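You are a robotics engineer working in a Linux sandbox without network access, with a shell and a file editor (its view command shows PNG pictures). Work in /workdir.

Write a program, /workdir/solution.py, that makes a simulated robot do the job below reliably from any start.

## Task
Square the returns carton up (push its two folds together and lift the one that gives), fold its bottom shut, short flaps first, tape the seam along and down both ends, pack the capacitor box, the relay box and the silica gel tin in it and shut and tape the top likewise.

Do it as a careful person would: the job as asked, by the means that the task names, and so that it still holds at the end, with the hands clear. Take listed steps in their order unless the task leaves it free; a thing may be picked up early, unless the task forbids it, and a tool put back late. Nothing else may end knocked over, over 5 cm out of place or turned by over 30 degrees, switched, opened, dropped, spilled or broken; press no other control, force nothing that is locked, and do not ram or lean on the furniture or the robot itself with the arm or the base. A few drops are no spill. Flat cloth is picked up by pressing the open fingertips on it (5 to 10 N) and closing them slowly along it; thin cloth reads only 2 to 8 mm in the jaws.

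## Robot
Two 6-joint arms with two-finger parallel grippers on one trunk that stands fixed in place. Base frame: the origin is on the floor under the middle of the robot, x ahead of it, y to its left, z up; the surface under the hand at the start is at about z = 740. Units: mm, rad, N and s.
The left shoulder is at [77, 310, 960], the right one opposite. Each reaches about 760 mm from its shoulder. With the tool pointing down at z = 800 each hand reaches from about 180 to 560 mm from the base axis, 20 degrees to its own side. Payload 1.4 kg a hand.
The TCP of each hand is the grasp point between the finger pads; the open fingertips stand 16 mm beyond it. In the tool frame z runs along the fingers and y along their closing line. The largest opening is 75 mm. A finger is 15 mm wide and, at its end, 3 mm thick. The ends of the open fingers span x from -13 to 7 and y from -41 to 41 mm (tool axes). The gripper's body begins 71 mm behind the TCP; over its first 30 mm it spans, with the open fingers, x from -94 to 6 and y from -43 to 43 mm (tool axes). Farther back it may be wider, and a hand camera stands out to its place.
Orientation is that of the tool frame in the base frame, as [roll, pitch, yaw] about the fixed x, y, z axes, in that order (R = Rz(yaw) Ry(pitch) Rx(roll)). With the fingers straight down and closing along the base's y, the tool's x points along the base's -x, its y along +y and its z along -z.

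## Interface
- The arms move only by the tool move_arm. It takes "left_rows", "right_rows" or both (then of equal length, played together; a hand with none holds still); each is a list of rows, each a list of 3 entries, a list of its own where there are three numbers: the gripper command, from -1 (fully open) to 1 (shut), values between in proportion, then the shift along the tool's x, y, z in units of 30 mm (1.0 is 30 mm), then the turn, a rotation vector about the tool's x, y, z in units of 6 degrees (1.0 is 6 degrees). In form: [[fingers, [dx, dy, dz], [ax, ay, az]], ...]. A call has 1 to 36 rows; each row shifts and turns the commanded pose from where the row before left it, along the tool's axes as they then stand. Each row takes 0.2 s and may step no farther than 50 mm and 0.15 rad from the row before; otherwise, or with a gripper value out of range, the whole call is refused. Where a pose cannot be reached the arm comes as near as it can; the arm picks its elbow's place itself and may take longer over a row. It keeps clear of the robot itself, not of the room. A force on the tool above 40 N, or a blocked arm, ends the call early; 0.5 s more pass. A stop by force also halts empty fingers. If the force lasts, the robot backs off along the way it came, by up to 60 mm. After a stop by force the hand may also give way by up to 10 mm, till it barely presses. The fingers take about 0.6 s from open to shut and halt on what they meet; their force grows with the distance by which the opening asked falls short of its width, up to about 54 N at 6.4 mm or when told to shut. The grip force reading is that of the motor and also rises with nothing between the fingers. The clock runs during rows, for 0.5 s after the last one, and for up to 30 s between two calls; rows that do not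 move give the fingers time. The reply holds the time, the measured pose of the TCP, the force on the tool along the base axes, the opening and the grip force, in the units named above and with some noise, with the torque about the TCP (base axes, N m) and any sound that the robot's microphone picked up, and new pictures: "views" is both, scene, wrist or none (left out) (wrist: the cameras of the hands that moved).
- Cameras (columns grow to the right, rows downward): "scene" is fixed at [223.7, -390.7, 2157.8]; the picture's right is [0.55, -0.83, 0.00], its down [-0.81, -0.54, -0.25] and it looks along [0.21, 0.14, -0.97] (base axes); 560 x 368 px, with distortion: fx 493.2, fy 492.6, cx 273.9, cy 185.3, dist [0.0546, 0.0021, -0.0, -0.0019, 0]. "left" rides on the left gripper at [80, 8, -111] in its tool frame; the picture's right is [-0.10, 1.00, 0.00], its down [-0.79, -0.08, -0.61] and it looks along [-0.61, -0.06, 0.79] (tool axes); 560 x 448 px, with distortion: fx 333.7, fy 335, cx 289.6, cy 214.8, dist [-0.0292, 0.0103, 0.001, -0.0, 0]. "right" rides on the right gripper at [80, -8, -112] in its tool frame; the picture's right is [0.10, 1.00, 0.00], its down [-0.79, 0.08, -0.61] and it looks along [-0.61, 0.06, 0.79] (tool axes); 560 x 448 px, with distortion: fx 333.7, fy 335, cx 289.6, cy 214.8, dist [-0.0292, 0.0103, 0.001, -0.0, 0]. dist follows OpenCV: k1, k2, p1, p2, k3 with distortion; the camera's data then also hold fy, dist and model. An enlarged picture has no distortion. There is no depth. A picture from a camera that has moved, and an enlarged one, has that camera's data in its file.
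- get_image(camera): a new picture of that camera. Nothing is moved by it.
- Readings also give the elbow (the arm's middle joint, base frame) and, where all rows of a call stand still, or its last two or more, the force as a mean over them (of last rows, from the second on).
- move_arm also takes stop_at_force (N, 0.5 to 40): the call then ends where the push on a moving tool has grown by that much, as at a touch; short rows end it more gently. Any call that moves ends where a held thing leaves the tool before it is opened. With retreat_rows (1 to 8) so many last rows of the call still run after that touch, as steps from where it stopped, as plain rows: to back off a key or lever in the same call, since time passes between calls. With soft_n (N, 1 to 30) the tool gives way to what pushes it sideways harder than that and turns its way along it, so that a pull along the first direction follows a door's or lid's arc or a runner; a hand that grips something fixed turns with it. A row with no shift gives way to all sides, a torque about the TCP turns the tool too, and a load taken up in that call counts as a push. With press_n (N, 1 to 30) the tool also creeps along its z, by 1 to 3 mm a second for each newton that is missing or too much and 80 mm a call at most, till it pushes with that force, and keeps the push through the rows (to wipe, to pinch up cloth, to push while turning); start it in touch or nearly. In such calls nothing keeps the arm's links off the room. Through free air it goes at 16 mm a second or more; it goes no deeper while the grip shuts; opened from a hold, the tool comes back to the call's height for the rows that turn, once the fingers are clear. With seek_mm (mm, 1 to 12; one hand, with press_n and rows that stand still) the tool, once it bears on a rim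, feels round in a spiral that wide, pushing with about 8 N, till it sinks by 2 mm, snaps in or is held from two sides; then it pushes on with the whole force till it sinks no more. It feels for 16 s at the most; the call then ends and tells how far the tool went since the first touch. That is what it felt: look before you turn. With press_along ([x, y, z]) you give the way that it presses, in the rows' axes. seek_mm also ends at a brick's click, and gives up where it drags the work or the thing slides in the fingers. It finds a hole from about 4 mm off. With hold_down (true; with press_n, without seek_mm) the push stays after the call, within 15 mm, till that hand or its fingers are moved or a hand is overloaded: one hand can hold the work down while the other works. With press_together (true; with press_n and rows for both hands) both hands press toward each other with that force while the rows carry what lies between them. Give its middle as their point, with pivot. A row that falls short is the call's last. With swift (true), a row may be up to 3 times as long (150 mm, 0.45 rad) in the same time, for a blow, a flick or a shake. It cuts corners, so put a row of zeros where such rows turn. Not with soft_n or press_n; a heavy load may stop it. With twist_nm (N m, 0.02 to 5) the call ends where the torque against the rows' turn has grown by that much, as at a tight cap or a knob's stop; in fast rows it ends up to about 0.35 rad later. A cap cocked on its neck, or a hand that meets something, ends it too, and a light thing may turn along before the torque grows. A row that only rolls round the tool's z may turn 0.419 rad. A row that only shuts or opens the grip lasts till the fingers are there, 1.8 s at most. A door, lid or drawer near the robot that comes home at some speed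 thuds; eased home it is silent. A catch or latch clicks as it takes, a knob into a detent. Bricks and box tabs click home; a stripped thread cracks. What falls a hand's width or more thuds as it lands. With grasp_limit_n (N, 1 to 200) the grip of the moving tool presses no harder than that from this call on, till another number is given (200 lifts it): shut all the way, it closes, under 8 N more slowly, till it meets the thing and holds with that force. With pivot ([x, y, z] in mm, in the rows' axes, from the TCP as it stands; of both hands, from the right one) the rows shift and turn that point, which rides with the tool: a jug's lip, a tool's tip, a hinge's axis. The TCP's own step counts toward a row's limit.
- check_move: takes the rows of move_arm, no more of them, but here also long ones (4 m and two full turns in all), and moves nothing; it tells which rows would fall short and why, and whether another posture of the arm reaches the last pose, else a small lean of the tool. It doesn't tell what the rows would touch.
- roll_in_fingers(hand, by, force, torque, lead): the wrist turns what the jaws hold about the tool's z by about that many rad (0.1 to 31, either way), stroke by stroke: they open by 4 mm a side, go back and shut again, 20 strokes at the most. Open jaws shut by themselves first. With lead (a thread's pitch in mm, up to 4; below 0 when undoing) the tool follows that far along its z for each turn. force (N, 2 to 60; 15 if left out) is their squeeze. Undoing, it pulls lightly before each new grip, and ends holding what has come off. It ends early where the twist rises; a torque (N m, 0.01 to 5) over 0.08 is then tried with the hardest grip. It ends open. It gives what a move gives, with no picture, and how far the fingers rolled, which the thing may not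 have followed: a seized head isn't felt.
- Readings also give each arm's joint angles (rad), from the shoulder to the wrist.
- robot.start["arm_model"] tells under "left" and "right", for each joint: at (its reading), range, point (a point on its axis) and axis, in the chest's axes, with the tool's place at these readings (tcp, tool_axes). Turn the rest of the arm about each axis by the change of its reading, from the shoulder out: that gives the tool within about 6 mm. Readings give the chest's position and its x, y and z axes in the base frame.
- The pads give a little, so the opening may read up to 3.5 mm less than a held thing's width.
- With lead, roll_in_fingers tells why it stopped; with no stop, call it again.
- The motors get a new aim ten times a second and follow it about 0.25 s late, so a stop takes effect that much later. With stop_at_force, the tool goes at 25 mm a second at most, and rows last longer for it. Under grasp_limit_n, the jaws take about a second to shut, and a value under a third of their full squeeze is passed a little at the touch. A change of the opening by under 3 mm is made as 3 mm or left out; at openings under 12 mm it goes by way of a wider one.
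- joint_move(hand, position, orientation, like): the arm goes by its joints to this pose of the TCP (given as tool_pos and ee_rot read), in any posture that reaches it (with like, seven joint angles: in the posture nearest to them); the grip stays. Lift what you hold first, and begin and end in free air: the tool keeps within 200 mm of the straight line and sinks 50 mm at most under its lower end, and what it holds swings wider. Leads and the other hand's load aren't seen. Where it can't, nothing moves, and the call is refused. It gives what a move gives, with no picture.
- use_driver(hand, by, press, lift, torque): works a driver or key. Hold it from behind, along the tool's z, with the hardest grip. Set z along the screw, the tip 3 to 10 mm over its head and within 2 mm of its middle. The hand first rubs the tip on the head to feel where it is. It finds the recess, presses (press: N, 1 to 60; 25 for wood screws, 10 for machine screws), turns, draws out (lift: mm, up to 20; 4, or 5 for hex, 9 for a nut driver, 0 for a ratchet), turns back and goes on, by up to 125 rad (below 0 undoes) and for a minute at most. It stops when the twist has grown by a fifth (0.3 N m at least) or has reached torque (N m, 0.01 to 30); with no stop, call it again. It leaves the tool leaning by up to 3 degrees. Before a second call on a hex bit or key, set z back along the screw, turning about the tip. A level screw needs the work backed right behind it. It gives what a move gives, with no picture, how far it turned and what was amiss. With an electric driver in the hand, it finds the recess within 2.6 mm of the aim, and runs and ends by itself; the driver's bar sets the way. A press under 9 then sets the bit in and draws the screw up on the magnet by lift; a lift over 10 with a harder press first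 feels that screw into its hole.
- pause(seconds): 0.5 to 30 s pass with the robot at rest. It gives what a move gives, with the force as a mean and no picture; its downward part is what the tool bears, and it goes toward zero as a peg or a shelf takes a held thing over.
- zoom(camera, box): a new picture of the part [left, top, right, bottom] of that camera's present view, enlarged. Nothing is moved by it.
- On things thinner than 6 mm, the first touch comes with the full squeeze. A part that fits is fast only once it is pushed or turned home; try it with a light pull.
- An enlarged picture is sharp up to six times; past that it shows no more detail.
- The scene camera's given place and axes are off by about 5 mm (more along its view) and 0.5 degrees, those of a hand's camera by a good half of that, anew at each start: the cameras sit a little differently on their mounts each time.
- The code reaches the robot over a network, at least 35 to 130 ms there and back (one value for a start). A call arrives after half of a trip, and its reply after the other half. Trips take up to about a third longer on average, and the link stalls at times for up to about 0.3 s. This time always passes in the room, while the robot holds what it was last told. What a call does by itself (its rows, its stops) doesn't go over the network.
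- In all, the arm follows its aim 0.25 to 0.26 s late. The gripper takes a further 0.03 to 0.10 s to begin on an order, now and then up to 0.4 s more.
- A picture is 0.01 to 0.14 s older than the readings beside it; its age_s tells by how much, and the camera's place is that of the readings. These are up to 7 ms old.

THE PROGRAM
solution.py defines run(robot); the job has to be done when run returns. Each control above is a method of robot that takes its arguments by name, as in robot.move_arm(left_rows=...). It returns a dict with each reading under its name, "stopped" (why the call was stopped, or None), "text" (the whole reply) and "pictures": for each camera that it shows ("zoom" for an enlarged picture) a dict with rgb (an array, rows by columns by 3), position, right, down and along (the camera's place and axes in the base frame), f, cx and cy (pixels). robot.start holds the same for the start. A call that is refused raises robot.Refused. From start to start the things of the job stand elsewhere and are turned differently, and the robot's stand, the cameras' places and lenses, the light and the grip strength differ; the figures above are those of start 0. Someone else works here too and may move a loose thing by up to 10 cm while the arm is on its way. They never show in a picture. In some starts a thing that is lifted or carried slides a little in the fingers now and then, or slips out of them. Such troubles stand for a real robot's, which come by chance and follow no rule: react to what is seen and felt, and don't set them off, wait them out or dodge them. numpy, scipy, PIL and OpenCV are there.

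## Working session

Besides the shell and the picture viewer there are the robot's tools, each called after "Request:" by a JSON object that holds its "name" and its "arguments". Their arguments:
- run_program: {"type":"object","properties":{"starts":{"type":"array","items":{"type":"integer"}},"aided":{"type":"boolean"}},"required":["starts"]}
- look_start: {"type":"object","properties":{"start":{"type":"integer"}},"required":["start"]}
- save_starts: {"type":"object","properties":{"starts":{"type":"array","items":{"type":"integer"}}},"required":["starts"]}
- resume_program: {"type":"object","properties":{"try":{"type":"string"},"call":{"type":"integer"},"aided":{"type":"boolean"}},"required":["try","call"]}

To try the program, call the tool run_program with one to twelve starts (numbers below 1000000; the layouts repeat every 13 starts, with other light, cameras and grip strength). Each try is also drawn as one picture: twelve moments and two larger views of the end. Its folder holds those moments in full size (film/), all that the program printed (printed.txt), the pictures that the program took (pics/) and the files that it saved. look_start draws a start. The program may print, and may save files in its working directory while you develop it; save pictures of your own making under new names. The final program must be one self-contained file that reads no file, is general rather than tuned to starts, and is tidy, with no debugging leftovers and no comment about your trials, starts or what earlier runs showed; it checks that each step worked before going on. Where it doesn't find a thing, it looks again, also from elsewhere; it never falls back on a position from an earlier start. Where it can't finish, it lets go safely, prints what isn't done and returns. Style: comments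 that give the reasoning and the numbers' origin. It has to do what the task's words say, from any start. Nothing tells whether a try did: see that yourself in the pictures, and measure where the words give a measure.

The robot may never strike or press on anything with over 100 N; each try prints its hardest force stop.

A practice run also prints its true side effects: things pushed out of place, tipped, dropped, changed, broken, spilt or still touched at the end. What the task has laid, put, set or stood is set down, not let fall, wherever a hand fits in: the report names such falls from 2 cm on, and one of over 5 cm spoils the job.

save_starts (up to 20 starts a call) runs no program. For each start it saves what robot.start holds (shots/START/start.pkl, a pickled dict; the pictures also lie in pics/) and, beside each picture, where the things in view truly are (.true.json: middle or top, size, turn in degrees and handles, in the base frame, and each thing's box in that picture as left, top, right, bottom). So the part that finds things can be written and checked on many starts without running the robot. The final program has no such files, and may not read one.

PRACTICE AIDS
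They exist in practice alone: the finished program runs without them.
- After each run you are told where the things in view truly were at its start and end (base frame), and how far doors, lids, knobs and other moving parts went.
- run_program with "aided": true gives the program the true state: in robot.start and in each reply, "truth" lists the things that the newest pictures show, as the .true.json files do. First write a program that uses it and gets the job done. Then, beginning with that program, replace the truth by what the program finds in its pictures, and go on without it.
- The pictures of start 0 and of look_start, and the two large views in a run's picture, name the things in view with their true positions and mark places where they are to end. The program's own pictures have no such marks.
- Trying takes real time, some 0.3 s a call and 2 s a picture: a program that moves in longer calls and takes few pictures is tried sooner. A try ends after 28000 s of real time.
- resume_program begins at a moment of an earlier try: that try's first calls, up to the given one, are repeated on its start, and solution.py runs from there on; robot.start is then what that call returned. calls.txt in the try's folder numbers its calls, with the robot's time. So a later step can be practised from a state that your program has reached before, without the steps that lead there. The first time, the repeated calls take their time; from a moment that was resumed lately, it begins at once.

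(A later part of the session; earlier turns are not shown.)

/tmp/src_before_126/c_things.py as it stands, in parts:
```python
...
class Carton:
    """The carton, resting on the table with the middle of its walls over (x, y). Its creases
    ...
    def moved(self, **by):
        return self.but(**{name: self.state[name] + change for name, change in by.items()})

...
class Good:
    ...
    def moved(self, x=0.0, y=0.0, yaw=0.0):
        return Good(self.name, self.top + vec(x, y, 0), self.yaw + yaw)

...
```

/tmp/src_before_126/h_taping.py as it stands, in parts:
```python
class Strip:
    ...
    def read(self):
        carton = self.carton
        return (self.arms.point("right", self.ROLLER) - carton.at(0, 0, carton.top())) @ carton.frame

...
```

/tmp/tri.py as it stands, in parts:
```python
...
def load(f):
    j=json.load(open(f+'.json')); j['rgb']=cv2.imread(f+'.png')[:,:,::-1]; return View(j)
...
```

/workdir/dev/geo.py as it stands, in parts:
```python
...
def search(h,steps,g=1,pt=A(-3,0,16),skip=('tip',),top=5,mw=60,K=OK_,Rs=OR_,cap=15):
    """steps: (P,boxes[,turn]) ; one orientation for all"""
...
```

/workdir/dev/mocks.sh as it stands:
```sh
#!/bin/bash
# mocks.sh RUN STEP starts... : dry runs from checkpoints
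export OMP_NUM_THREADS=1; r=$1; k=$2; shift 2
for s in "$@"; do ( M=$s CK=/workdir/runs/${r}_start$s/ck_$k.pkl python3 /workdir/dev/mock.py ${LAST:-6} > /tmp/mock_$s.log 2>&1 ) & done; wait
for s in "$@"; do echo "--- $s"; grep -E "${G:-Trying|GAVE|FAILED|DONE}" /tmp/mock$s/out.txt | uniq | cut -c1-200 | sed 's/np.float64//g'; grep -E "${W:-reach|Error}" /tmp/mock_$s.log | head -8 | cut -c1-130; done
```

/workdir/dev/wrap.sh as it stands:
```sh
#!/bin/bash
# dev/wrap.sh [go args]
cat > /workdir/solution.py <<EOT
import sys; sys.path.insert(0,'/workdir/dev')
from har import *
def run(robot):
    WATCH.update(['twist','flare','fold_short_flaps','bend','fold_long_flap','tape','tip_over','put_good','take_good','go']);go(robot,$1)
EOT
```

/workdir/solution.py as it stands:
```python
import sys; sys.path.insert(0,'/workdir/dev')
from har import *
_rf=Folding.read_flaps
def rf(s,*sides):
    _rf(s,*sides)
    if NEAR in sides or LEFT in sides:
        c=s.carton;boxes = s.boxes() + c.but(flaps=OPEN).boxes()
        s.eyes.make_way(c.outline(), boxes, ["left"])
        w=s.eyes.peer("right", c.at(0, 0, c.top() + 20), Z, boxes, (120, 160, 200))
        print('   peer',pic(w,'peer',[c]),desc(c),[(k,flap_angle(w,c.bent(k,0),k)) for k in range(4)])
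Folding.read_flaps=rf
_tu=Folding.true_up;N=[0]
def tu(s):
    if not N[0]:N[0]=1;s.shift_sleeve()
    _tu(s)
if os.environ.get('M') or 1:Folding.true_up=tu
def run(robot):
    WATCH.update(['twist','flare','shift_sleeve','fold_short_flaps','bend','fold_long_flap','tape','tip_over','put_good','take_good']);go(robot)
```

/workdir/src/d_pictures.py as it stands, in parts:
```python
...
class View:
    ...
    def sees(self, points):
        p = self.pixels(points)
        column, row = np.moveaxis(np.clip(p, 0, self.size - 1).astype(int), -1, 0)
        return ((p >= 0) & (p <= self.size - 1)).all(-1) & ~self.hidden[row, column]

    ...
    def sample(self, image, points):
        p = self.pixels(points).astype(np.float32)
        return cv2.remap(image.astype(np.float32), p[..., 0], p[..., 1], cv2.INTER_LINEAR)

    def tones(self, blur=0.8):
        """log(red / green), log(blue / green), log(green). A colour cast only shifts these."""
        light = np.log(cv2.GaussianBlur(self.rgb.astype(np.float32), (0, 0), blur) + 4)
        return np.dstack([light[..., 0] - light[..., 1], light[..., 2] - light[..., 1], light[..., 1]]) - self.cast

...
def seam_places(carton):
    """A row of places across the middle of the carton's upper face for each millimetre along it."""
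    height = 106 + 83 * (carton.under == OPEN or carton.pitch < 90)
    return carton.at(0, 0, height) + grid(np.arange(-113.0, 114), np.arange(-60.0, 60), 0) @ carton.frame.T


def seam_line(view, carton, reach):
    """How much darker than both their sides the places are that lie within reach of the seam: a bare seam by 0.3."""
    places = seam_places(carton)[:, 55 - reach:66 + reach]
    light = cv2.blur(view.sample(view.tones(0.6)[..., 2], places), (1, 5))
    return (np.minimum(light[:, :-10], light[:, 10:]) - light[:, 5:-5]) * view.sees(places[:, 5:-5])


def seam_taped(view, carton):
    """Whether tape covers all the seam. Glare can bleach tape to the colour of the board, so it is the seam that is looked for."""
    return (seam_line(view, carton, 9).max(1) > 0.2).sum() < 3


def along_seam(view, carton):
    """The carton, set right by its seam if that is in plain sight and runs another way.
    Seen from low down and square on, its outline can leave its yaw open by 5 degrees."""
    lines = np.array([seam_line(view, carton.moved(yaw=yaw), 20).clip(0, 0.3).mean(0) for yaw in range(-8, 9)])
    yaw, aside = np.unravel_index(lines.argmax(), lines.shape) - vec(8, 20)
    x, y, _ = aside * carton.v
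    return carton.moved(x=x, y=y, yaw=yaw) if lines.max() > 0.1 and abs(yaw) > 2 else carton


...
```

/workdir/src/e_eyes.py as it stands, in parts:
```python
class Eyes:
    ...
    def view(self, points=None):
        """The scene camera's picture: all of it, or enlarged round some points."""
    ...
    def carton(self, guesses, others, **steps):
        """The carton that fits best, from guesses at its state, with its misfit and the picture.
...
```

```bash
cd /workdir; export OMP_NUM_THREADS=1; dev/wrap.sh ""; dev/mocks.sh 125 4 157 511 520 524 557 558 559 563; dev/mocks.sh 119 12 160 161 162 163 164 165 166 167; cat > /tmp/t.py <<'E'
import glob,json,numpy as np
o=[]
for f in glob.glob('/workdir/shots/*/pics/*scene.json'):
    c=json.load(open(f));e=np.array(c['position'])-[440,-220,840]
    o.append((round(np.degrees(np.arctan2(e[2],np.hypot(*e[:2])))),round(np.degrees(np.arctan2(e[1],e[0]))),int(f.split('/')[3]),round(np.linalg.norm(e))))
print(len(o));print(sorted(o)[:40])
E
python3 /tmp/t.py
```

```text
--- 157
DONE
WARN reach right -0.03 [ 83.4   2.3 122.  -20.4 -56.3 -40.8]   after      @ [-142,12,52] 
WARN reach right -0.0 [ 82.1   1.  124.1 -21.3 -56.2 -42.9]   after      @ [-142,-8,52] 
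WARN reach right 0.01 [ 81.3   0.5 124.9 -20.9 -59.2 -47.9]   after      @ [-136,-9,52] 
WARN reach right 0.01 [ 81.3   1.1 126.  -22.4 -59.1 -47.3]   after      @ [-136,-9,52] 
WARN reach right 0.01 [ 81.3   2.4 127.8 -25.5 -59.  -46.8]   after      @ [-136,-22,52]
WARN reach right 0.01 [ 81.3   3.8 129.5 -28.5 -59.  -46.8]   after      @ [-136,-34,52]
WARN reach right 0.01 [ 81.3   5.3 131.  -31.5 -59.  -46.8]   after      @ [-136,-46,52]
WARN reach right 0.01 [ 81.3   7.5 132.7 -35.3 -59.  -46.8]   after      @ [-136,-58,52]
--- 511
DONE
WARN reach right 0.02 [ 81.  -21.8 138.  -12.9 -51.6 -36.5]   after      @ [-94,12,46] s
WARN reach right -0.01 [ 82.8 -20.  136.7 -12.8 -53.3 -35.7]   after      @ [-112,12,52] 
WARN reach right -0.04 [ 84.4 -18.3 135.4 -12.6 -54.8 -34.9]   after      @ [-122,12,52] 
WARN reach right -0.07 [ 85.9 -16.5 133.9 -12.3 -56.3 -34.1]   after      @ [-132,12,52] 
WARN reach right -0.15 [ 90.7  -8.8 131.4 -14.6 -63.6 -36.4]   after      @ [-142,12,52] 
WARN reach right -0.13 [ 89.4 -10.5 133.5 -15.4 -63.5 -38.8]   after      @ [-142,-8,52] 
WARN reach right -0.12 [ 88.6 -11.1 134.4 -14.8 -66.5 -43.9]   after      @ [-136,-9,52] 
WARN reach right -0.12 [ 88.6 -10.5 135.6 -16.5 -66.3 -43.4]   after      @ [-136,-9,52] 
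--- 520
DONE
WARN reach right -0.03 [ 83.4   2.3 122.  -20.4 -56.3 -40.8]   after      @ [-142,12,52] 
WARN reach right -0.0 [ 82.1   1.  124.1 -21.3 -56.2 -42.9]   after      @ [-142,-8,52] 
WARN reach right 0.01 [ 81.3   0.5 124.9 -20.9 -59.2 -47.9]   after      @ [-136,-9,52] 
WARN reach right 0.01 [ 81.3   1.1 126.  -22.4 -59.1 -47.3]   after      @ [-136,-9,52] 
WARN reach right 0.01 [ 81.3   2.4 127.8 -25.5 -59.  -46.8]   after      @ [-136,-22,52]
WARN reach right 0.01 [ 81.3   3.8 129.5 -28.5 -59.  -46.8]   after      @ [-136,-34,52]
WARN reach right 0.01 [ 81.3   5.3 131.  -31.5 -59.  -46.8]   after      @ [-136,-46,52]
WARN reach right 0.01 [ 81.3   7.5 132.7 -35.3 -59.  -46.8]   after      @ [-136,-58,52]
--- 524
DONE
WARN reach right -0.0 [ 82.  -23.3 138.8 -11.9 -52.5 -36. ]   after      @ [-94,12,46] s
WARN reach right -0.03 [ 83.7 -21.5 137.5 -11.8 -54.2 -35.2]   after      @ [-112,12,52] 
WARN reach right -0.06 [ 85.4 -19.7 136.2 -11.6 -55.8 -34.4]   after      @ [-122,12,52] 
WARN reach right -0.09 [ 86.9 -17.8 134.7 -11.3 -57.3 -33.5]   after      @ [-132,12,52] 
WARN reach right -0.17 [ 91.7 -10.1 132.2 -13.5 -64.6 -35.6]   after      @ [-142,12,52] 
WARN reach right -0.15 [ 90.4 -11.7 134.3 -14.3 -64.5 -38.1]   after      @ [-142,-8,52] 
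WARN reach right -0.13 [ 89.6 -12.4 135.3 -13.7 -67.5 -43.3]   after      @ [-136,-9,52] 
WARN reach right -0.13 [ 89.6 -11.8 136.4 -15.4 -67.3 -42.7]   after      @ [-136,-9,52] 
--- 557
DONE
WARN reach right -0.03 [ 83.4   2.3 122.  -20.4 -56.3 -40.8]   after      @ [-142,12,52] 
WARN reach right -0.0 [ 82.1   1.  124.1 -21.3 -56.2 -42.9]   after      @ [-142,-8,52] 
WARN reach right 0.01 [ 81.3   0.5 124.9 -20.9 -59.2 -47.9]   after      @ [-136,-9,52] 
WARN reach right 0.01 [ 81.3   1.1 126.  -22.4 -59.1 -47.3]   after      @ [-136,-9,52] 
WARN reach right 0.01 [ 81.3   2.4 127.8 -25.5 -59.  -46.8]   after      @ [-136,-22,52]
WARN reach right 0.01 [ 81.3   4.6 130.3 -30.  -59.  -46.8]   after      @ [-136,-34,52]
WARN reach right 0.01 [ 81.3   5.3 131.  -31.5 -59.  -46.8]   after      @ [-136,-46,52]
WARN reach right 0.01 [ 81.3   6.8 132.2 -34.2 -59.  -46.8]   after      @ [-136,-58,52]
--- 558
DONE
WARN reach right -0.03 [ 83.4   2.3 122.  -20.4 -56.3 -40.8]   after      @ [-142,12,52] 
WARN reach right -0.0 [ 82.1   1.  124.1 -21.3 -56.2 -42.9]   after      @ [-142,-8,52] 
WARN reach right 0.01 [ 81.3   0.5 124.9 -20.9 -59.2 -47.9]   after      @ [-136,-9,52] 
WARN reach right 0.01 [ 81.3   1.1 126.  -22.4 -59.1 -47.3]   after      @ [-136,-9,52] 
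WARN reach right 0.01 [ 81.3   2.4 127.8 -25.5 -59.  -46.8]   after      @ [-136,-22,52]
WARN reach right 0.01 [ 81.3   3.8 129.5 -28.5 -59.  -46.8]   after      @ [-136,-34,52]
WARN reach right 0.01 [ 81.3   5.3 131.  -31.5 -59.  -46.8]   after      @ [-136,-46,52]
WARN reach right 0.01 [ 81.3   6.8 132.2 -34.2 -59.  -46.8]   after      @ [-136,-58,52]
--- 559
DONE
WARN reach right -0.03 [ 83.4   2.3 122.  -20.4 -56.3 -40.8]   after      @ [-142,12,52] 
WARN reach right -0.0 [ 82.1   1.  124.1 -21.3 -56.2 -42.9]   after      @ [-142,-8,52] 
WARN reach right 0.01 [ 81.3   0.5 124.9 -20.9 -59.2 -47.9]   after      @ [-136,-9,52] 
WARN reach right 0.01 [ 81.3   1.1 126.  -22.4 -59.1 -47.3]   after      @ [-136,-9,52] 
WARN reach right 0.01 [ 81.3   2.4 127.8 -25.5 -59.  -46.8]   after      @ [-136,-22,52]
WARN reach right 0.01 [ 81.3   4.6 130.3 -30.  -59.  -46.8]   after      @ [-136,-34,52]
WARN reach right 0.01 [ 81.3   5.3 131.  -31.5 -59.  -46.8]   after      @ [-136,-46,52]
WARN reach right 0.01 [ 81.3   6.8 132.2 -34.2 -59.  -46.8]   after      @ [-136,-58,52]
--- 563
DONE
WARN reach right 0.0 [-20.6  30.9  67.1  88.3  40.6 -66.4]   after   fold_short_flaps:3
WARN reach right 0.02 [ 81.  -21.8 138.  -12.9 -51.6 -36.5]   after      @ [-94,12,46] s
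WARN reach right -0.01 [ 82.8 -20.  136.7 -12.8 -53.3 -35.7]   after      @ [-112,12,52] 
WARN reach right -0.04 [ 84.4 -18.3 135.4 -12.6 -54.8 -34.9]   after      @ [-122,12,52] 
WARN reach right -0.07 [ 85.9 -16.5 133.9 -12.3 -56.3 -34.1]   after      @ [-132,12,52] 
WARN reach right -0.15 [ 90.7  -8.8 131.4 -14.6 -63.6 -36.4]   after      @ [-142,12,52] 
WARN reach right -0.13 [ 89.4 -10.5 133.5 -15.4 -63.5 -38.8]   after      @ [-142,-8,52] 
WARN reach right -0.12 [ 88.6 -11.1 134.4 -14.8 -66.5 -43.9]   after      @ [-136,-9,52] 
--- 160
DONE
WARN reach right 0.0 [ 81.9  -3.9 145.6 -38.2 -52.4 -36.1]   after      @ [-122,12,52] 
WARN reach right -0.03 [ 83.4  -2.4 144.  -37.5 -53.9 -35.4]   after      @ [-132,12,52] 
WARN reach right -0.11 [ 88.4   6.2 139.2 -38.9 -61.3 -38. ]   after      @ [-142,12,52] 
WARN reach right -0.09 [ 87.1   5.2 141.3 -40.2 -61.2 -40.3]   after      @ [-142,-8,52] 
WARN reach right -0.08 [ 86.3   4.8 142.3 -39.9 -64.2 -45.3]   after      @ [-136,-9,52] 
WARN reach right -0.08 [ 86.3   6.1 142.9 -41.7 -64.  -44.8]   after      @ [-136,-9,52] 
WARN reach right -0.08 [ 86.3   8.8 144.  -45.4 -63.9 -44.3]   after      @ [-136,-22,52]
WARN reach right -0.08 [ 86.3  11.5 144.9 -48.9 -63.9 -44.3]   after      @ [-136,-34,52]
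--- 161
DONE
WARN reach right -0.03 [ 83.7  13.  131.7 -40.6 -56.7 -40.6]   after      @ [-142,12,52] 
WARN reach right -0.01 [ 82.4  12.1 133.7 -41.8 -56.6 -42.7]   after      @ [-142,-8,52] 
WARN reach right 0.01 [ 81.6  11.8 134.6 -41.6 -59.5 -47.7]   after      @ [-136,-9,52] 
WARN reach right 0.01 [ 81.6  13.  135.2 -43.2 -59.4 -47.2]   after      @ [-136,-9,52] 
WARN reach right 0.01 [ 81.6  16.5 136.6 -47.9 -59.3 -46.6]   after      @ [-136,-22,52]
WARN reach right 0.01 [ 81.6  17.7 136.9 -49.5 -59.3 -46.6]   after      @ [-136,-34,52]
WARN reach right 0.01 [ 81.6  20.2 137.5 -52.6 -59.3 -46.6]   after      @ [-136,-46,52]
WARN reach right 0.01 [ 81.6  23.5 138.1 -56.4 -59.3 -46.6]   after      @ [-136,-58,52]
--- 162
DONE
WARN reach right -0.03 [ 83.7  13.  131.7 -40.6 -56.7 -40.6]   after      @ [-142,12,52] 
WARN reach right -0.01 [ 82.4  12.1 133.7 -41.8 -56.6 -42.7]   after      @ [-142,-8,52] 
WARN reach right 0.01 [ 81.6  11.8 134.6 -41.6 -59.5 -47.7]   after      @ [-136,-9,52] 
WARN reach right 0.01 [ 81.6  13.  135.2 -43.2 -59.4 -47.2]   after      @ [-136,-9,52] 
WARN reach right 0.01 [ 81.6  16.5 136.6 -47.9 -59.3 -46.6]   after      @ [-136,-22,52]
WARN reach right 0.01 [ 81.6  17.7 136.9 -49.5 -59.3 -46.6]   after      @ [-136,-34,52]
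WARN reach right 0.01 [ 81.6  20.2 137.5 -52.6 -59.3 -46.6]   after      @ [-136,-46,52]
WARN reach right 0.01 [ 81.6  22.5 138.  -55.3 -59.3 -46.6]   after      @ [-136,-58,52]
--- 163
DONE
WARN reach right -0.03 [ 83.7  13.  131.7 -40.6 -56.7 -40.6]   after      @ [-142,12,52] 
WARN reach right -0.01 [ 82.4  12.1 133.7 -41.8 -56.6 -42.7]   after      @ [-142,-8,52] 
WARN reach right 0.01 [ 81.6  11.8 134.6 -41.6 -59.5 -47.7]   after      @ [-136,-9,52] 
WARN reach right 0.01 [ 81.6  13.  135.2 -43.2 -59.4 -47.2]   after      @ [-136,-9,52] 
WARN reach right 0.01 [ 81.6  15.3 136.2 -46.4 -59.3 -46.6]   after      @ [-136,-22,52]
WARN reach right 0.01 [ 81.6  17.7 136.9 -49.5 -59.3 -46.6]   after      @ [-136,-34,52]
WARN reach right 0.01 [ 81.6  20.2 137.5 -52.6 -59.3 -46.6]   after      @ [-136,-46,52]
WARN reach right 0.01 [ 81.6  23.5 138.1 -56.4 -59.3 -46.6]   after      @ [-136,-58,52]
--- 164
DONE
WARN reach right -0.03 [ 83.7  13.  131.7 -40.6 -56.7 -40.6]   after      @ [-142,12,52] 
WARN reach right -0.01 [ 82.4  12.1 133.7 -41.8 -56.6 -42.7]   after      @ [-142,-8,52] 
WARN reach right 0.01 [ 81.6  11.8 134.6 -41.6 -59.5 -47.7]   after      @ [-136,-9,52] 
WARN reach right 0.01 [ 81.6  13.  135.2 -43.2 -59.4 -47.2]   after      @ [-136,-9,52] 
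WARN reach right 0.01 [ 81.6  15.3 136.2 -46.4 -59.3 -46.6]   after      @ [-136,-22,52]
WARN reach right 0.01 [ 81.6  17.7 136.9 -49.5 -59.3 -46.6]   after      @ [-136,-34,52]
WARN reach right 0.01 [ 81.6  21.5 137.8 -54.1 -59.3 -46.6]   after      @ [-136,-46,52]
WARN reach right 0.01 [ 81.6  22.5 138.  -55.3 -59.3 -46.6]   after      @ [-136,-58,52]
--- 165
DONE
WARN reach right -0.06 [ 85.2  10.7 134.3 -40.3 -58.1 -39.8]   after      @ [-142,12,52] 
WARN reach right -0.03 [ 83.9   9.8 136.4 -41.5 -58.  -42. ]   after      @ [-142,-8,52] 
WARN reach right -0.02 [ 83.1   9.5 137.3 -41.3 -61.  -47. ]   after      @ [-136,-9,52] 
WARN reach right -0.02 [ 83.1  10.7 137.9 -43.  -60.9 -46.5]   after      @ [-136,-9,52] 
WARN reach right -0.02 [ 83.1  13.2 138.9 -46.3 -60.8 -46. ]   after      @ [-136,-22,52]
WARN reach right -0.02 [ 83.1  15.6 139.7 -49.5 -60.8 -46. ]   after      @ [-136,-34,52]
WARN reach right -0.02 [ 83.1  18.3 140.3 -52.8 -60.8 -46. ]   after      @ [-136,-46,52]
WARN reach right -0.02 [ 83.1  20.6 140.8 -55.6 -60.8 -46. ]   after      @ [-136,-58,52]
--- 166
DONE
WARN reach right -0.03 [ 83.7  13.  131.7 -40.6 -56.7 -40.6]   after      @ [-142,12,52] 
WARN reach right -0.01 [ 82.4  12.1 133.7 -41.8 -56.6 -42.7]   after      @ [-142,-8,52] 
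WARN reach right 0.01 [ 81.6  11.8 134.6 -41.6 -59.5 -47.7]   after      @ [-136,-9,52] 
WARN reach right 0.01 [ 81.6  13.  135.2 -43.2 -59.4 -47.2]   after      @ [-136,-9,52] 
WARN reach right 0.01 [ 81.6  16.5 136.6 -47.9 -59.3 -46.6]   after      @ [-136,-22,52]
WARN reach right 0.01 [ 81.6  17.7 136.9 -49.5 -59.3 -46.6]   after      @ [-136,-34,52]
WARN reach right 0.01 [ 81.6  21.5 137.8 -54.1 -59.3 -46.6]   after      @ [-136,-46,52]
WARN reach right 0.01 [ 81.6  23.5 138.1 -56.4 -59.3 -46.6]   after      @ [-136,-58,52]
--- 167
DONE
WARN reach right -0.03 [ 83.7  13.  131.7 -40.6 -56.7 -40.6]   after      @ [-142,12,52] 
WARN reach right -0.01 [ 82.4  12.1 133.7 -41.8 -56.6 -42.7]   after      @ [-142,-8,52] 
WARN reach right 0.01 [ 81.6  11.8 134.6 -41.6 -59.5 -47.7]   after      @ [-136,-9,52] 
WARN reach right 0.01 [ 81.6  13.  135.2 -43.2 -59.4 -47.2]   after      @ [-136,-9,52] 
WARN reach right 0.01 [ 81.6  16.5 136.6 -47.9 -59.3 -46.6]   after      @ [-136,-22,52]
WARN reach right 0.01 [ 81.6  17.7 136.9 -49.5 -59.3 -46.6]   after      @ [-136,-34,52]
WARN reach right 0.01 [ 81.6  21.5 137.8 -54.1 -59.3 -46.6]   after      @ [-136,-46,52]
WARN reach right 0.01 [ 81.6  22.5 138.  -55.3 -59.3 -46.6]   after      @ [-136,-58,52]
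113
[(38, 139, 563, 1082), (43, -81, 559, 861), (45, 135, 17, 1090), (46, -97, 520, 858), (46, -96, 524, 1300), (47, -104, 557, 820), (49, 121, 558, 1131), (50, -101, 511, 957), (55, -123, 1, 846), (56, -94, 507, 886), (57, 93, 513, 1029), (59, 106, 578, 1120), (60, 106, 510, 1113), (60, 110, 534, 1112), (61, 95, 548, 1132), (61, 103, 18, 1114), (62, 85, 574, 1135), (62, 99, 500, 1116), (63, 95, 502, 1085), (63, 100, 8, 1434), (63, 105, 9, 1080), (63, 107, 14, 968), (63, 110, 539, 1096), (63, 112, 32, 1454), (63, 115, 512, 1450), (63, 119, 19, 1333), (63, 120, 525, 1088), (63, 123, 560, 1314), (63, 124, 579, 1003), (64, 102, 503, 1080), (64, 105, 516, 1077), (64, 112, 501, 1112), (64, 116, 536, 1445), (65, 95, 565, 997), (65, 113, 541, 1069), (65, 121, 519, 1105), (66, 86, 28, 1121), (66, 97, 555, 1080), (66, 113, 547, 963), (66, 116, 575, 1087)]
```

```bash
cd /workdir; cat solution.py; diff -rq src /tmp/src_before_126; ls runs | tail -3
```

```text
import sys; sys.path.insert(0,'/workdir/dev')
from har import *
def run(robot):
    WATCH.update(['twist','flare','fold_short_flaps','bend','fold_long_flap','tape','tip_over','put_good','take_good','go']);go(robot,)
Files src/d_pictures.py and /tmp/src_before_126/d_pictures.py differ
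Files src/e_eyes.py and /tmp/src_before_126/e_eyes.py differ
Files src/f_job.py and /tmp/src_before_126/f_job.py differ
Files src/g_folding.py and /tmp/src_before_126/g_folding.py differ
125_start558
125_start559
125_start563
```

```bash
cd /workdir; export OMP_NUM_THREADS=1; cat > /tmp/t.py <<'E'
import sys;sys.path.insert(0,'/workdir/dev')
from dbg import *
import re
for d in sorted(glob.glob('/workdir/runs/12[45]_start*')+glob.glob('/workdir/runs/119_start*')+glob.glob('/workdir/runs/109_start*')):
    L=open(d+'/out.txt').read().split('\n');step=0
    for i,l in enumerate(L):
        if l.startswith('=='):step=int(l.split()[1])
        if 'band' in l:
            f=[x for x in L[i-3:i] if 'fit v' in x]
            if not f:continue
            m=re.search(r'(v\d+_fit) C\((-?\d+),(-?\d+),y(-?\d+),p90,s(\d+)',f[-1]);v=pickle.load(open(f'{d}/{m[1]}.pkl','rb'))
            c=Carton(*map(float,m.groups()[1:4]),skew=float(m[5]),flaps=SHUT,under=SHUT if step>8 else OPEN)
            n=along_seam(v,c)
            if n is not c or (seam_taped(v,c) and v.sees(seam_places(c)[:,50:70]).mean()>.5):print(d[14:],step,m[1],c.x,c.y,c.yaw,'->',round(n.x),round(n.y),n.yaw,seam_taped(v,c))
E
python3 /tmp/t.py
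```

```text
125_start157 7 v045_fit 452.0 -177.0 37.0 -> 447 -181 42.0 False
125_start157 7 v060_fit 448.0 -175.0 37.0 -> 448 -175 37.0 True
125_start157 7 v075_fit 449.0 -173.0 39.0 -> 449 -173 39.0 True
125_start157 7 v090_fit 450.0 -175.0 38.0 -> 450 -175 38.0 True
```

```bash
cd /workdir; export OMP_NUM_THREADS=1; cat > /tmp/e.py <<'E'
import sys;sys.path.insert(0,'dev');from sub import *
sub('d_pictures.py','''    places = seam_places(carton)[:, 55 - reach:66 + reach]
    light = cv2.blur(view.sample(view.tones(0.6)[..., 2], places), (1, 5))
    return (np.minimum(light[:, :-10], light[:, 10:]) - light[:, 5:-5]) * view.sees(places[:, 5:-5])
''','''    light = cv2.blur(view.sample(view.tones(0.6)[..., 2], seam_places(carton)[:, 55 - reach:66 + reach]), (1, 5))
    return np.minimum(light[:, :-10], light[:, 10:]) - light[:, 5:-5]
''')
sub('d_pictures.py','''    lines = np.array([seam_line(view, carton.moved(yaw=yaw), 20).clip(0, 0.3).mean(0) for yaw in range(-8, 9)])
''','''    turned = [carton.moved(yaw=yaw) for yaw in range(-8, 9)]
    lines = np.array([(seam_line(view, c, 20).clip(0, 0.3) * view.sees(seam_places(c)[:, 40:81])).mean(0) for c in turned])
''')
E
python3 /tmp/e.py; python3 /tmp/t.py
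```

```text
125_start157 7 v045_fit 452.0 -177.0 37.0 -> 447 -181 42.0 False
125_start157 7 v075_fit 449.0 -173.0 39.0 -> 449 -173 39.0 True
```

Request:
{"name": "run_program", "arguments": {"starts": [524,157,563,17,578,510,534,548,574,500,502,539], "aided": true}}

```text
start 524: the program ran to its end; ended at 1472 s after 761 calls; force stops 0; side effects: none; picture: runs/126_start524/film.png
truly, at the start (base frame, mm): returns carton middle [429.0, -274.0, 742.0], turned -98.0 degrees; capacitor box middle [499.0, -38.0, 769.0], turned -115.0 degrees; returns carton inside top [385.0, -268.0, 828.0], turned -98.0 degrees; relay box middle [448.0, 64.0, 766.0], turned -110.0 degrees; silica gel tin middle [293.0, 137.0, 763.0], turned 147.0 degrees; returns carton left bottom flap middle [345.0, -227.0, 749.0], turned to 0.0 degrees (shut 90.0, open 0.0); returns carton front bottom flap middle [336.0, -261.0, 742.0], turned to 0.0 degrees (shut 90.0, open 0.0); returns carton left wall middle [434.0, -239.0, 749.0], turned to 2.0 degrees (shut 90.0, open 0.0); returns carton back bottom flap middle [312.0, -429.0, 752.0], turned to 0.0 degrees (shut 90.0, open 0.0); returns carton back wall middle [405.0, -442.0, 752.0], turned to 178.0 degrees (shut 90.0, open 0.0); returns carton right bottom flap middle [311.0, -464.0, 745.0], turned to -0.0 degrees (shut 90.0, open 0.0); returns carton left top flap middle [523.0, -252.0, 749.0], turned to 0.0 degrees (shut 90.0, open 0.0); returns carton front top flap middle [522.0, -288.0, 742.0], turned to 0.0 degrees (shut 90.0, open 0.0); returns carton right wall middle [400.0, -477.0, 745.0], turned to 2.0 degrees (shut 90.0, open 0.0); returns carton back top flap middle [498.0, -456.0, 752.0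], turned to 0.0 degrees (shut 90.0, open 0.0); returns carton right top flap middle [489.0, -490.0, 745.0], turned to -0.0 degrees (shut 90.0, open 0.0)
truly, at the end (base frame, mm): returns carton middle [487.0, -155.0, 792.0], turned -50.0 degrees; returns carton left wall middle [343.0, -120.0, 792.0], turned to 88.7 degrees (shut 90.0, open 0.0); returns carton left top flap middle [371.0, -152.0, 839.0], turned to 90.0 degrees (shut 90.0, open 0.0); returns carton left bottom flap middle [371.0, -152.0, 745.0], turned to 89.7 degrees (shut 90.0, open 0.0); returns board middle [446.0, 65.0, 744.0], turned -110.0 degrees; returns carton front top flap middle [454.0, -183.0, 843.0], turned to 90.3 degrees (shut 90.0, open 0.0); returns carton back top flap middle [389.0, -242.0, 843.0], turned to 90.2 degrees (shut 90.0, open 0.0); returns carton front bottom flap middle [454.0, -183.0, 742.0], turned to 90.0 degrees (shut 90.0, open 0.0); returns carton back bottom flap middle [389.0, -242.0, 742.0], turned to 90.0 degrees (shut 90.0, open 0.0); returns carton back wall middle [356.0, -270.0, 792.0], turned to 91.3 degrees (shut 90.0, open 0.0); returns carton right top flap middle [472.0, -273.0, 839.0], turned to 90.0 degrees (shut 90.0, open 0.0); returns carton right wall middle [500.0, -306.0, 792.0], turned to 88.7 degrees (shut 90.0, open 0.0); red tape gun middle [436.0, -706.0, 769.0], turned 8.0 degrees
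truly, parts that move: returns carton left bottom flap turns from 90 (shut) to 0 (open) degrees: 0 at the start, -15.1 to 121.7 on the way, 89.7 at the end; returns carton front bottom flap turns from 90 (shut) to 0 (open) degrees: 0 at the start, -27.5 to 90.3 on the way, 90 at the end; returns carton left wall turns from 90 (shut) to 0 (open) degrees: 2 at the start, 2 to 128.6 on the way, 88.7 at the end; returns carton back bottom flap turns from 90 (shut) to 0 (open) degrees: 0 at the start, -12.7 to 90.3 on the way, 90 at the end; returns carton back wall turns from 90 (shut) to 0 (open) degrees: 178 at the start, 51.4 to 178 on the way, 91.3 at the end; returns carton right bottom flap turns from 90 (shut) to 0 (open) degrees: -0 at the start, -3.2 to 126.8 on the way, 89.7 at the end; returns carton left top flap turns from 90 (shut) to 0 (open) degrees: 0 at the start, 0 to 109.1 on the way, 90 at the end; returns carton front top flap turns from 90 (shut) to 0 (open) degrees: 0 at the start, -19.3 to 90.3 on the way, 90.3 at the end

start 157: the program ran to its end; ended at 1501 s after 754 calls; force stops 0; side effects: none; picture: runs/126_start157/film.png
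truly, at the start (base frame, mm): returns carton middle [414.0, -127.0, 742.0], turned -115.0 degrees; capacitor box middle [470.0, 149.0, 769.0], turned 34.0 degrees; returns carton inside top [374.0, -108.0, 828.0], turned -115.0 degrees; relay box middle [350.0, 190.0, 766.0], turned -103.0 degrees; silica gel tin middle [309.0, 97.0, 768.0], turned 163.0 degrees; returns carton back wall middle [341.0, -281.0, 752.0], turned to 178.0 degrees (shut 90.0, open 0.0); returns carton back bottom flap middle [257.0, -240.0, 752.0], turned to 0.0 degrees (shut 90.0, open 0.0); returns board middle [348.0, 191.0, 744.0], turned -103.0 degrees; returns carton front bottom flap middle [330.0, -87.0, 742.0], turned to 0.0 degrees (shut 90.0, open 0.0); returns carton right wall middle [326.0, -312.0, 745.0], turned to 2.0 degrees (shut 90.0, open 0.0); returns carton left wall middle [429.0, -95.0, 749.0], turned to 2.0 degrees (shut 90.0, open 0.0); returns carton right bottom flap middle [245.0, -274.0, 745.0], turned to -0.0 degrees (shut 90.0, open 0.0); returns carton left bottom flap middle [348.0, -57.0, 749.0], turned to 0.0 degrees (shut 90.0, open 0.0); returns carton back top flap middle [426.0, -321.0, 752.0], turned to 0.0 degrees (shut 90.0, open 0.0); returns carton front top flap middle [499.0, -168.0, 742.0], turned to 0.0 degrees (shut 90.0, open 0.0); returns carton right top flap middle [407.0, -351.0, 745.0], turned to -0.0 degrees (shut 90.0, open 0.0)
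truly, at the end (base frame, mm): returns carton middle [510.0, -113.0, 792.0], turned -53.0 degrees; returns carton left wall middle [368.0, -70.0, 792.0], turned to 88.7 degrees (shut 90.0, open 0.0); returns carton left top flap middle [395.0, -104.0, 839.0], turned to 89.9 degrees (shut 90.0, open 0.0); returns carton left bottom flap middle [395.0, -104.0, 745.0], turned to 89.7 degrees (shut 90.0, open 0.0); returns board middle [348.0, 191.0, 744.0], turned -103.0 degrees; returns carton back top flap middle [409.0, -195.0, 843.0], turned to 90.2 degrees (shut 90.0, open 0.0); returns carton front top flap middle [476.0, -139.0, 843.0], turned to 90.0 degrees (shut 90.0, open 0.0); returns carton right top flap middle [489.0, -230.0, 839.0], turned to 89.9 degrees (shut 90.0, open 0.0); returns carton front bottom flap middle [476.0, -139.0, 742.0], turned to 90.0 degrees (shut 90.0, open 0.0); returns carton back wall middle [374.0, -221.0, 792.0], turned to 91.3 degrees (shut 90.0, open 0.0); returns carton back bottom flap middle [409.0, -195.0, 742.0], turned to 90.0 degrees (shut 90.0, open 0.0); returns carton right wall middle [516.0, -264.0, 792.0], turned to 88.7 degrees (shut 90.0, open 0.0); red tape gun middle [378.0, -550.0, 769.0], turned -14.0 degrees
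truly, parts that move: returns carton back wall turns from 90 (shut) to 0 (open) degrees: 178 at the start, 53.6 to 178 on the way, 91.3 at the end; returns carton back bottom flap turns from 90 (shut) to 0 (open) degrees: 0 at the start, -10.3 to 90.3 on the way, 90 at the end; returns carton front bottom flap turns from 90 (shut) to 0 (open) degrees: 0 at the start, -24.9 to 90.3 on the way, 90 at the end; returns carton right wall turns from 90 (shut) to 0 (open) degrees: 2 at the start, 2 to 126.4 on the way, 88.7 at the end; returns carton left wall turns from 90 (shut) to 0 (open) degrees: 2 at the start, 2 to 126.4 on the way, 88.7 at the end; returns carton right bottom flap turns from 90 (shut) to 0 (open) degrees: -0 at the start, -3.6 to 130.6 on the way, 89.7 at the end; returns carton left bottom flap turns from 90 (shut) to 0 (open) degrees: 0 at the start, -20.2 to 118.8 on the way, 89.7 at the end; returns carton back top flap turns from 90 (shut) to 0 (open) degrees: 0 at the start, -17.9 to 90.3 on the way, 90.2 at the end

start 563: the program ran to its end; ended at 580 s after 256 calls; force stops 0; side effects: none; picture: runs/126_start563/film.png
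truly, at the start (base frame, mm): returns carton middle [429.0, -274.0, 742.0], turned -98.0 degrees; capacitor box middle [499.0, -38.0, 769.0], turned -115.0 degrees; returns carton inside top [385.0, -268.0, 828.0], turned -98.0 degrees; relay box middle [448.0, 64.0, 766.0], turned -110.0 degrees; silica gel tin middle [293.0, 137.0, 763.0], turned 147.0 degrees; returns carton front bottom flap middle [336.0, -261.0, 742.0], turned to 0.0 degrees (shut 90.0, open 0.0); returns carton left bottom flap middle [345.0, -227.0, 749.0], turned to 0.0 degrees (shut 90.0, open 0.0); returns carton back bottom flap middle [312.0, -429.0, 752.0], turned to 0.0 degrees (shut 90.0, open 0.0); returns carton left wall middle [434.0, -239.0, 749.0], turned to 2.0 degrees (shut 90.0, open 0.0); returns carton right bottom flap middle [311.0, -464.0, 745.0], turned to -0.0 degrees (shut 90.0, open 0.0); returns carton back wall middle [405.0, -442.0, 752.0], turned to 178.0 degrees (shut 90.0, open 0.0); returns carton left top flap middle [523.0, -252.0, 749.0], turned to 0.0 degrees (shut 90.0, open 0.0); returns carton front top flap middle [522.0, -288.0, 742.0], turned to 0.0 degrees (shut 90.0, open 0.0); returns carton back top flap middle [498.0, -456.0, 752.0], turned to 0.0 degrees (shut 90.0, open 0.0); returns board middle [446.0, 65.0, 744.0], turned -110.0 degrees
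truly, at the end (base frame, mm): returns carton middle [349.0, -280.0, 876.0], turned -87.0 degrees; capacitor box middle [499.0, -38.0, 769.0], turned -115.0 degrees; returns carton inside top [436.0, -276.0, 921.0], turned -87.0 degrees; relay box middle [448.0, 64.0, 766.0], turned -110.0 degrees; silica gel tin middle [293.0, 137.0, 763.0], turned 147.0 degrees; returns carton front bottom flap middle [340.0, -280.0, 969.0], turned to -11.8 degrees (shut 90.0, open 0.0); returns carton right bottom flap middle [441.0, -362.0, 943.0], turned to 63.3 degrees (shut 90.0, open 0.0); returns carton right wall middle [442.0, -401.0, 876.0], turned to 87.7 degrees (shut 90.0, open 0.0); returns carton right top flap middle [442.0, -401.0, 787.0], turned to -0.1 degrees (shut 90.0, open 0.0); returns carton front top flap middle [349.0, -280.0, 783.0], turned to 0.1 degrees (shut 90.0, open 0.0); returns carton back bottom flap middle [524.0, -278.0, 970.0], turned to -1.5 degrees (shut 90.0, open 0.0); returns carton left bottom flap middle [431.0, -195.0, 944.0], turned to 60.5 degrees (shut 90.0, open 0.0); returns board middle [446.0, 65.0, 744.0], turned -110.0 degrees; returns carton back wall middle [523.0, -278.0, 876.0], turned to 92.3 degrees (shut 90.0, open 0.0); returns carton left wall middle [431.0, -157.0, 876.0], turned to 87.7 degrees (shut 90.0, open 0.0); red tape gun middle [442.0, -699.0, 769.0], turned 9.0 degrees
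truly, parts that move: returns carton front bottom flap turns from 90 (shut) to 0 (open) degrees: 0 at the start, -27.8 to 0.1 on the way, -11.8 at the end; returns carton left bottom flap turns from 90 (shut) to 0 (open) degrees: 0 at the start, -20 to 106.9 on the way, 60.5 at the end; returns carton back bottom flap turns from 90 (shut) to 0 (open) degrees: 0 at the start, -11.8 to 17 on the way, -1.5 at the end; returns carton left wall turns from 90 (shut) to 0 (open) degrees: 2 at the start, 2 to 129.3 on the way, 87.7 at the end; returns carton right bottom flap turns from 90 (shut) to 0 (open) degrees: -0 at the start, -3.2 to 106.4 on the way, 63.3 at the end; returns carton back wall turns from 90 (shut) to 0 (open) degrees: 178 at the start, 50.7 to 178 on the way, 92.3 at the end; returns carton left top flap turns from 90 (shut) to 0 (open) degrees: 0 at the start, 0 to 0 on the way, 0 at the end; returns carton front top flap turns from 90 (shut) to 0 (open) degrees: 0 at the start, -1.1 to 5.9 on the way, 0.1 at the end

start 17: the program ran to its end; ended at 371 s after 169 calls; force stops 0; side effects: none; picture: runs/126_start17/film.png
truly, at the start (base frame, mm): returns carton middle [429.0, -274.0, 742.0], turned -98.0 degrees; capacitor box middle [499.0, -38.0, 769.0], turned -115.0 degrees; returns carton inside top [385.0, -268.0, 828.0], turned -98.0 degrees; relay box middle [448.0, 64.0, 766.0], turned -110.0 degrees; silica gel tin middle [293.0, 137.0, 763.0], turned 147.0 degrees; returns carton left bottom flap middle [345.0, -227.0, 749.0], turned to 0.0 degrees (shut 90.0, open 0.0); returns carton front bottom flap middle [336.0, -261.0, 742.0], turned to 0.0 degrees (shut 90.0, open 0.0); returns carton left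 wall middle [434.0, -239.0, 749.0], turned to 2.0 degrees (shut 90.0, open 0.0); returns carton back bottom flap middle [312.0, -429.0, 752.0], turned to 0.0 degrees (shut 90.0, open 0.0); returns carton back wall middle [405.0, -442.0, 752.0], turned to 178.0 degrees (shut 90.0, open 0.0); returns carton left top flap middle [523.0, -252.0, 749.0], turned to 0.0 degrees (shut 90.0, open 0.0); returns carton front top flap middle [522.0, -288.0, 742.0], turned to 0.0 degrees (shut 90.0, open 0.0); returns carton back top flap middle [498.0, -456.0, 752.0], turned to 0.0 degrees (shut 90.0, open 0.0); returns board middle [446.0, 65.0, 744.0], turned -110.0 degrees
truly, at the end (base frame, mm): returns carton middle [401.0, -287.0, 742.0], turned -72.0 degrees; capacitor box middle [499.0, -38.0, 769.0], turned -115.0 degrees; returns carton inside top [358.0, -301.0, 828.0], turned -72.0 degrees; relay box middle [448.0, 64.0, 766.0], turned -110.0 degrees; silica gel tin middle [293.0, 137.0, 763.0], turned 147.0 degrees; returns carton back bottom flap middle [363.0, -478.0, 752.0], turned to 0.0 degrees (shut 90.0, open 0.0); returns board middle [446.0, 65.0, 744.0], turned -110.0 degrees; returns carton front bottom flap middle [311.0, -316.0, 742.0], turned to 0.0 degrees (shut 90.0, open 0.0); returns carton back wall middle [452.0, -449.0, 752.0], turned to 178.0 degrees (shut 90.0, open 0.0); returns carton left bottom flap middle [304.0, -281.0, 749.0], turned to 0.0 degrees (shut 90.0, open 0.0); red tape gun middle [442.0, -699.0, 769.0], turned 9.0 degrees; returns carton left wall middle [390.0, -254.0, 749.0], turned to 2.0 degrees (shut 90.0, open 0.0); returns carton back top flap middle [542.0, -421.0, 752.0], turned to 0.0 degrees (shut 90.0, open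 0.0)
truly, parts that move: returns carton left bottom flap turns from 90 (shut) to 0 (open) degrees: 0 at the start, 0 to 0 on the way, 0 at the end; returns carton front bottom flap turns from 90 (shut) to 0 (open) degrees: 0 at the start, 0 to 0 on the way, 0 at the end; returns carton left wall turns from 90 (shut) to 0 (open) degrees: 2 at the start, 2 to 2 on the way, 2 at the end; returns carton back bottom flap turns from 90 (shut) to 0 (open) degrees: 0 at the start, 0 to 0 on the way, 0 at the end; returns carton back wall turns from 90 (shut) to 0 (open) degrees: 178 at the start, 178 to 178 on the way, 178 at the end; returns carton left top flap turns from 90 (shut) to 0 (open) degrees: 0 at the start, 0 to 0 on the way, 0 at the end; returns carton front top flap turns from 90 (shut) to 0 (open) degrees: 0 at the start, 0 to 0 on the way, 0 at the end; returns carton back top flap turns from 90 (shut) to 0 (open) degrees: 0 at the start, 0 to 0 on the way, 0 at the end

start 578: the program ran to its end; ended at 1446 s after 725 calls; force stops 0; side effects: none; picture: runs/126_start578/film.png
truly, at the start (base frame, mm): returns carton middle [491.0, -7.0, 742.0], turned -85.0 degrees; capacitor box middle [599.0, 328.0, 769.0], turned -21.0 degrees; returns carton inside top [446.0, -10.0, 828.0], turned -85.0 degrees; relay box middle [494.0, 263.0, 766.0], turned -79.0 degrees; silica gel tin middle [611.0, 191.0, 769.0], turned -178.0 degrees; returns carton back bottom flap middle [412.0, -184.0, 752.0], turned to 0.0 degrees (shut 90.0, open 0.0); returns carton front bottom flap middle [397.0, -15.0, 742.0], turned to 0.0 degrees (shut 90.0, open 0.0); returns carton left bottom flap middle [398.0, 21.0, 749.0], turned to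 0.0 degrees (shut 90.0, open 0.0); returns carton back wall middle [505.0, -176.0, 752.0], turned to 178.0 degrees (shut 90.0, open 0.0); returns carton left wall middle [488.0, 28.0, 749.0], turned to 2.0 degrees (shut 90.0, open 0.0); returns carton back top flap middle [599.0, -168.0, 752.0], turned to 0.0 degrees (shut 90.0, open 0.0); returns carton front top flap middle [584.0, 1.0, 742.0], turned to 0.0 degrees (shut 90.0, open 0.0); returns carton left top flap middle [578.0, 36.0, 749.0], turned to 0.0 degrees (shut 90.0, open 0.0); returns board middle [492.0, 263.0, 744.0], turned -79.0 degrees
truly, at the end (base frame, mm): returns carton middle [526.0, -115.0, 792.0], turned -50.0 degrees; red tape gun middle [486.0, -472.0, 769.0], turned -14.0 degrees; returns carton right top flap middle [510.0, -232.0, 839.0], turned to 90.0 degrees (shut 90.0, open 0.0); returns carton back top flap middle [428.0, -201.0, 843.0], turned to 90.2 degrees (shut 90.0, open 0.0); returns carton back wall middle [395.0, -229.0, 792.0], turned to 91.1 degrees (shut 90.0, open 0.0); returns carton right wall middle [539.0, -265.0, 792.0], turned to 88.9 degrees (shut 90.0, open 0.0); returns board middle [492.0, 263.0, 744.0], turned -79.0 degrees; returns carton front top flap middle [493.0, -142.0, 843.0], turned to 90.3 degrees (shut 90.0, open 0.0); returns carton back bottom flap middle [428.0, -201.0, 742.0], turned to 90.0 degrees (shut 90.0, open 0.0); returns carton left top flap middle [410.0, -111.0, 839.0], turned to 90.0 degrees (shut 90.0, open 0.0); returns carton left wall middle [382.0, -78.0, 792.0], turned to 88.9 degrees (shut 90.0, open 0.0); returns carton front bottom flap middle [493.0, -142.0, 742.0], turned to 90.0 degrees (shut 90.0, open 0.0);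 returns carton left bottom flap middle [410.0, -111.0, 745.0], turned to 89.7 degrees (shut 90.0, open 0.0)
truly, parts that move: returns carton back bottom flap turns from 90 (shut) to 0 (open) degrees: 0 at the start, -10.7 to 90.3 on the way, 90 at the end; returns carton front bottom flap turns from 90 (shut) to 0 (open) degrees: 0 at the start, -26.5 to 90.3 on the way, 90 at the end; returns carton left bottom flap turns from 90 (shut) to 0 (open) degrees: 0 at the start, 0 to 124 on the way, 89.7 at the end; returns carton back wall turns from 90 (shut) to 0 (open) degrees: 178 at the start, 48.7 to 178 on the way, 91.1 at the end; returns carton left wall turns from 90 (shut) to 0 (open) degrees: 2 at the start, 2 to 131.3 on the way, 88.9 at the end; returns carton back top flap turns from 90 (shut) to 0 (open) degrees: 0 at the start, -18.8 to 90.3 on the way, 90.2 at the end; returns carton front top flap turns from 90 (shut) to 0 (open) degrees: 0 at the start, -18.2 to 90.3 on the way, 90.3 at the end; returns carton left top flap turns from 90 (shut) to 0 (open) degrees: 0 at the start, 0 to 112.2 on the way, 90 at the end

start 510: the program ran to its end; ended at 1437 s after 726 calls; force stops 0; side effects: none; picture: runs/126_start510/film.png
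truly, at the start (base frame, mm): returns carton middle [476.0, -154.0, 742.0], turned -54.0 degrees; capacitor box middle [585.0, 170.0, 769.0], turned 16.0 degrees; returns carton inside top [440.0, -180.0, 828.0], turned -54.0 degrees; relay box middle [505.0, 101.0, 766.0], turned -76.0 degrees; silica gel tin middle [374.0, 95.0, 771.0], turned 38.0 degrees; returns carton left bottom flap middle [383.0, -178.0, 749.0], turned to 0.0 degrees (shut 90.0, open 0.0); returns carton front bottom flap middle [400.0, -209.0, 742.0], turned to 0.0 degrees (shut 90.0, open 0.0); returns carton left wall middle [456.0, -126.0, 749.0], turned to 2.0 degrees (shut 90.0, open 0.0); returns carton back bottom flap middle [500.0, -347.0, 752.0], turned to 0.0 degrees (shut 90.0, open 0.0); returns carton left top flap middle [529.0, -73.0, 749.0], turned to 0.0 degrees (shut 90.0, open 0.0); returns carton front top flap middle [552.0, -99.0, 742.0], turned to 0.0 degrees (shut 90.0, open 0.0); returns carton back wall middle [576.0, -292.0, 752.0], turned to 178.0 degrees (shut 90.0, open 0.0); returns carton back top flap middle [652.0, -237.0, 752.0], turned to 0.0 degrees (shut 90.0, open 0.0); returns board middle [503.0, 101.0, 744.0], turned -76.0 degrees
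truly, at the end (base frame, mm): returns carton middle [516.0, -126.0, 792.0], turned -52.0 degrees; returns carton left wall middle [373.0, -84.0, 792.0], turned to 88.9 degrees (shut 90.0, open 0.0); returns carton left top flap middle [400.0, -118.0, 839.0], turned to 90.0 degrees (shut 90.0, open 0.0); returns carton left bottom flap middle [400.0, -118.0, 745.0], turned to 89.7 degrees (shut 90.0, open 0.0); returns board middle [503.0, 101.0, 744.0], turned -76.0 degrees; returns carton front top flap middle [482.0, -153.0, 843.0], turned to 90.3 degrees (shut 90.0, open 0.0); returns carton back top flap middle [415.0, -208.0, 843.0], turned to 90.2 degrees (shut 90.0, open 0.0); returns carton front bottom flap middle [482.0, -153.0, 742.0], turned to 90.0 degrees (shut 90.0, open 0.0); returns carton back bottom flap middle [415.0, -208.0, 742.0], turned to 90.0 degrees (shut 90.0, open 0.0); returns carton back wall middle [380.0, -235.0, 792.0], turned to 91.1 degrees (shut 90.0, open 0.0); red tape gun middle [490.0, -666.0, 769.0], turned -10.0 degrees; returns carton right top flap middle [496.0, -243.0, 839.0], turned to 90.0 degrees (shut 90.0, open 0.0); returns carton right wall middle [523.0, -277.0, 792.0], turned to 88.9 degrees (shut 90.0, open 0.0)
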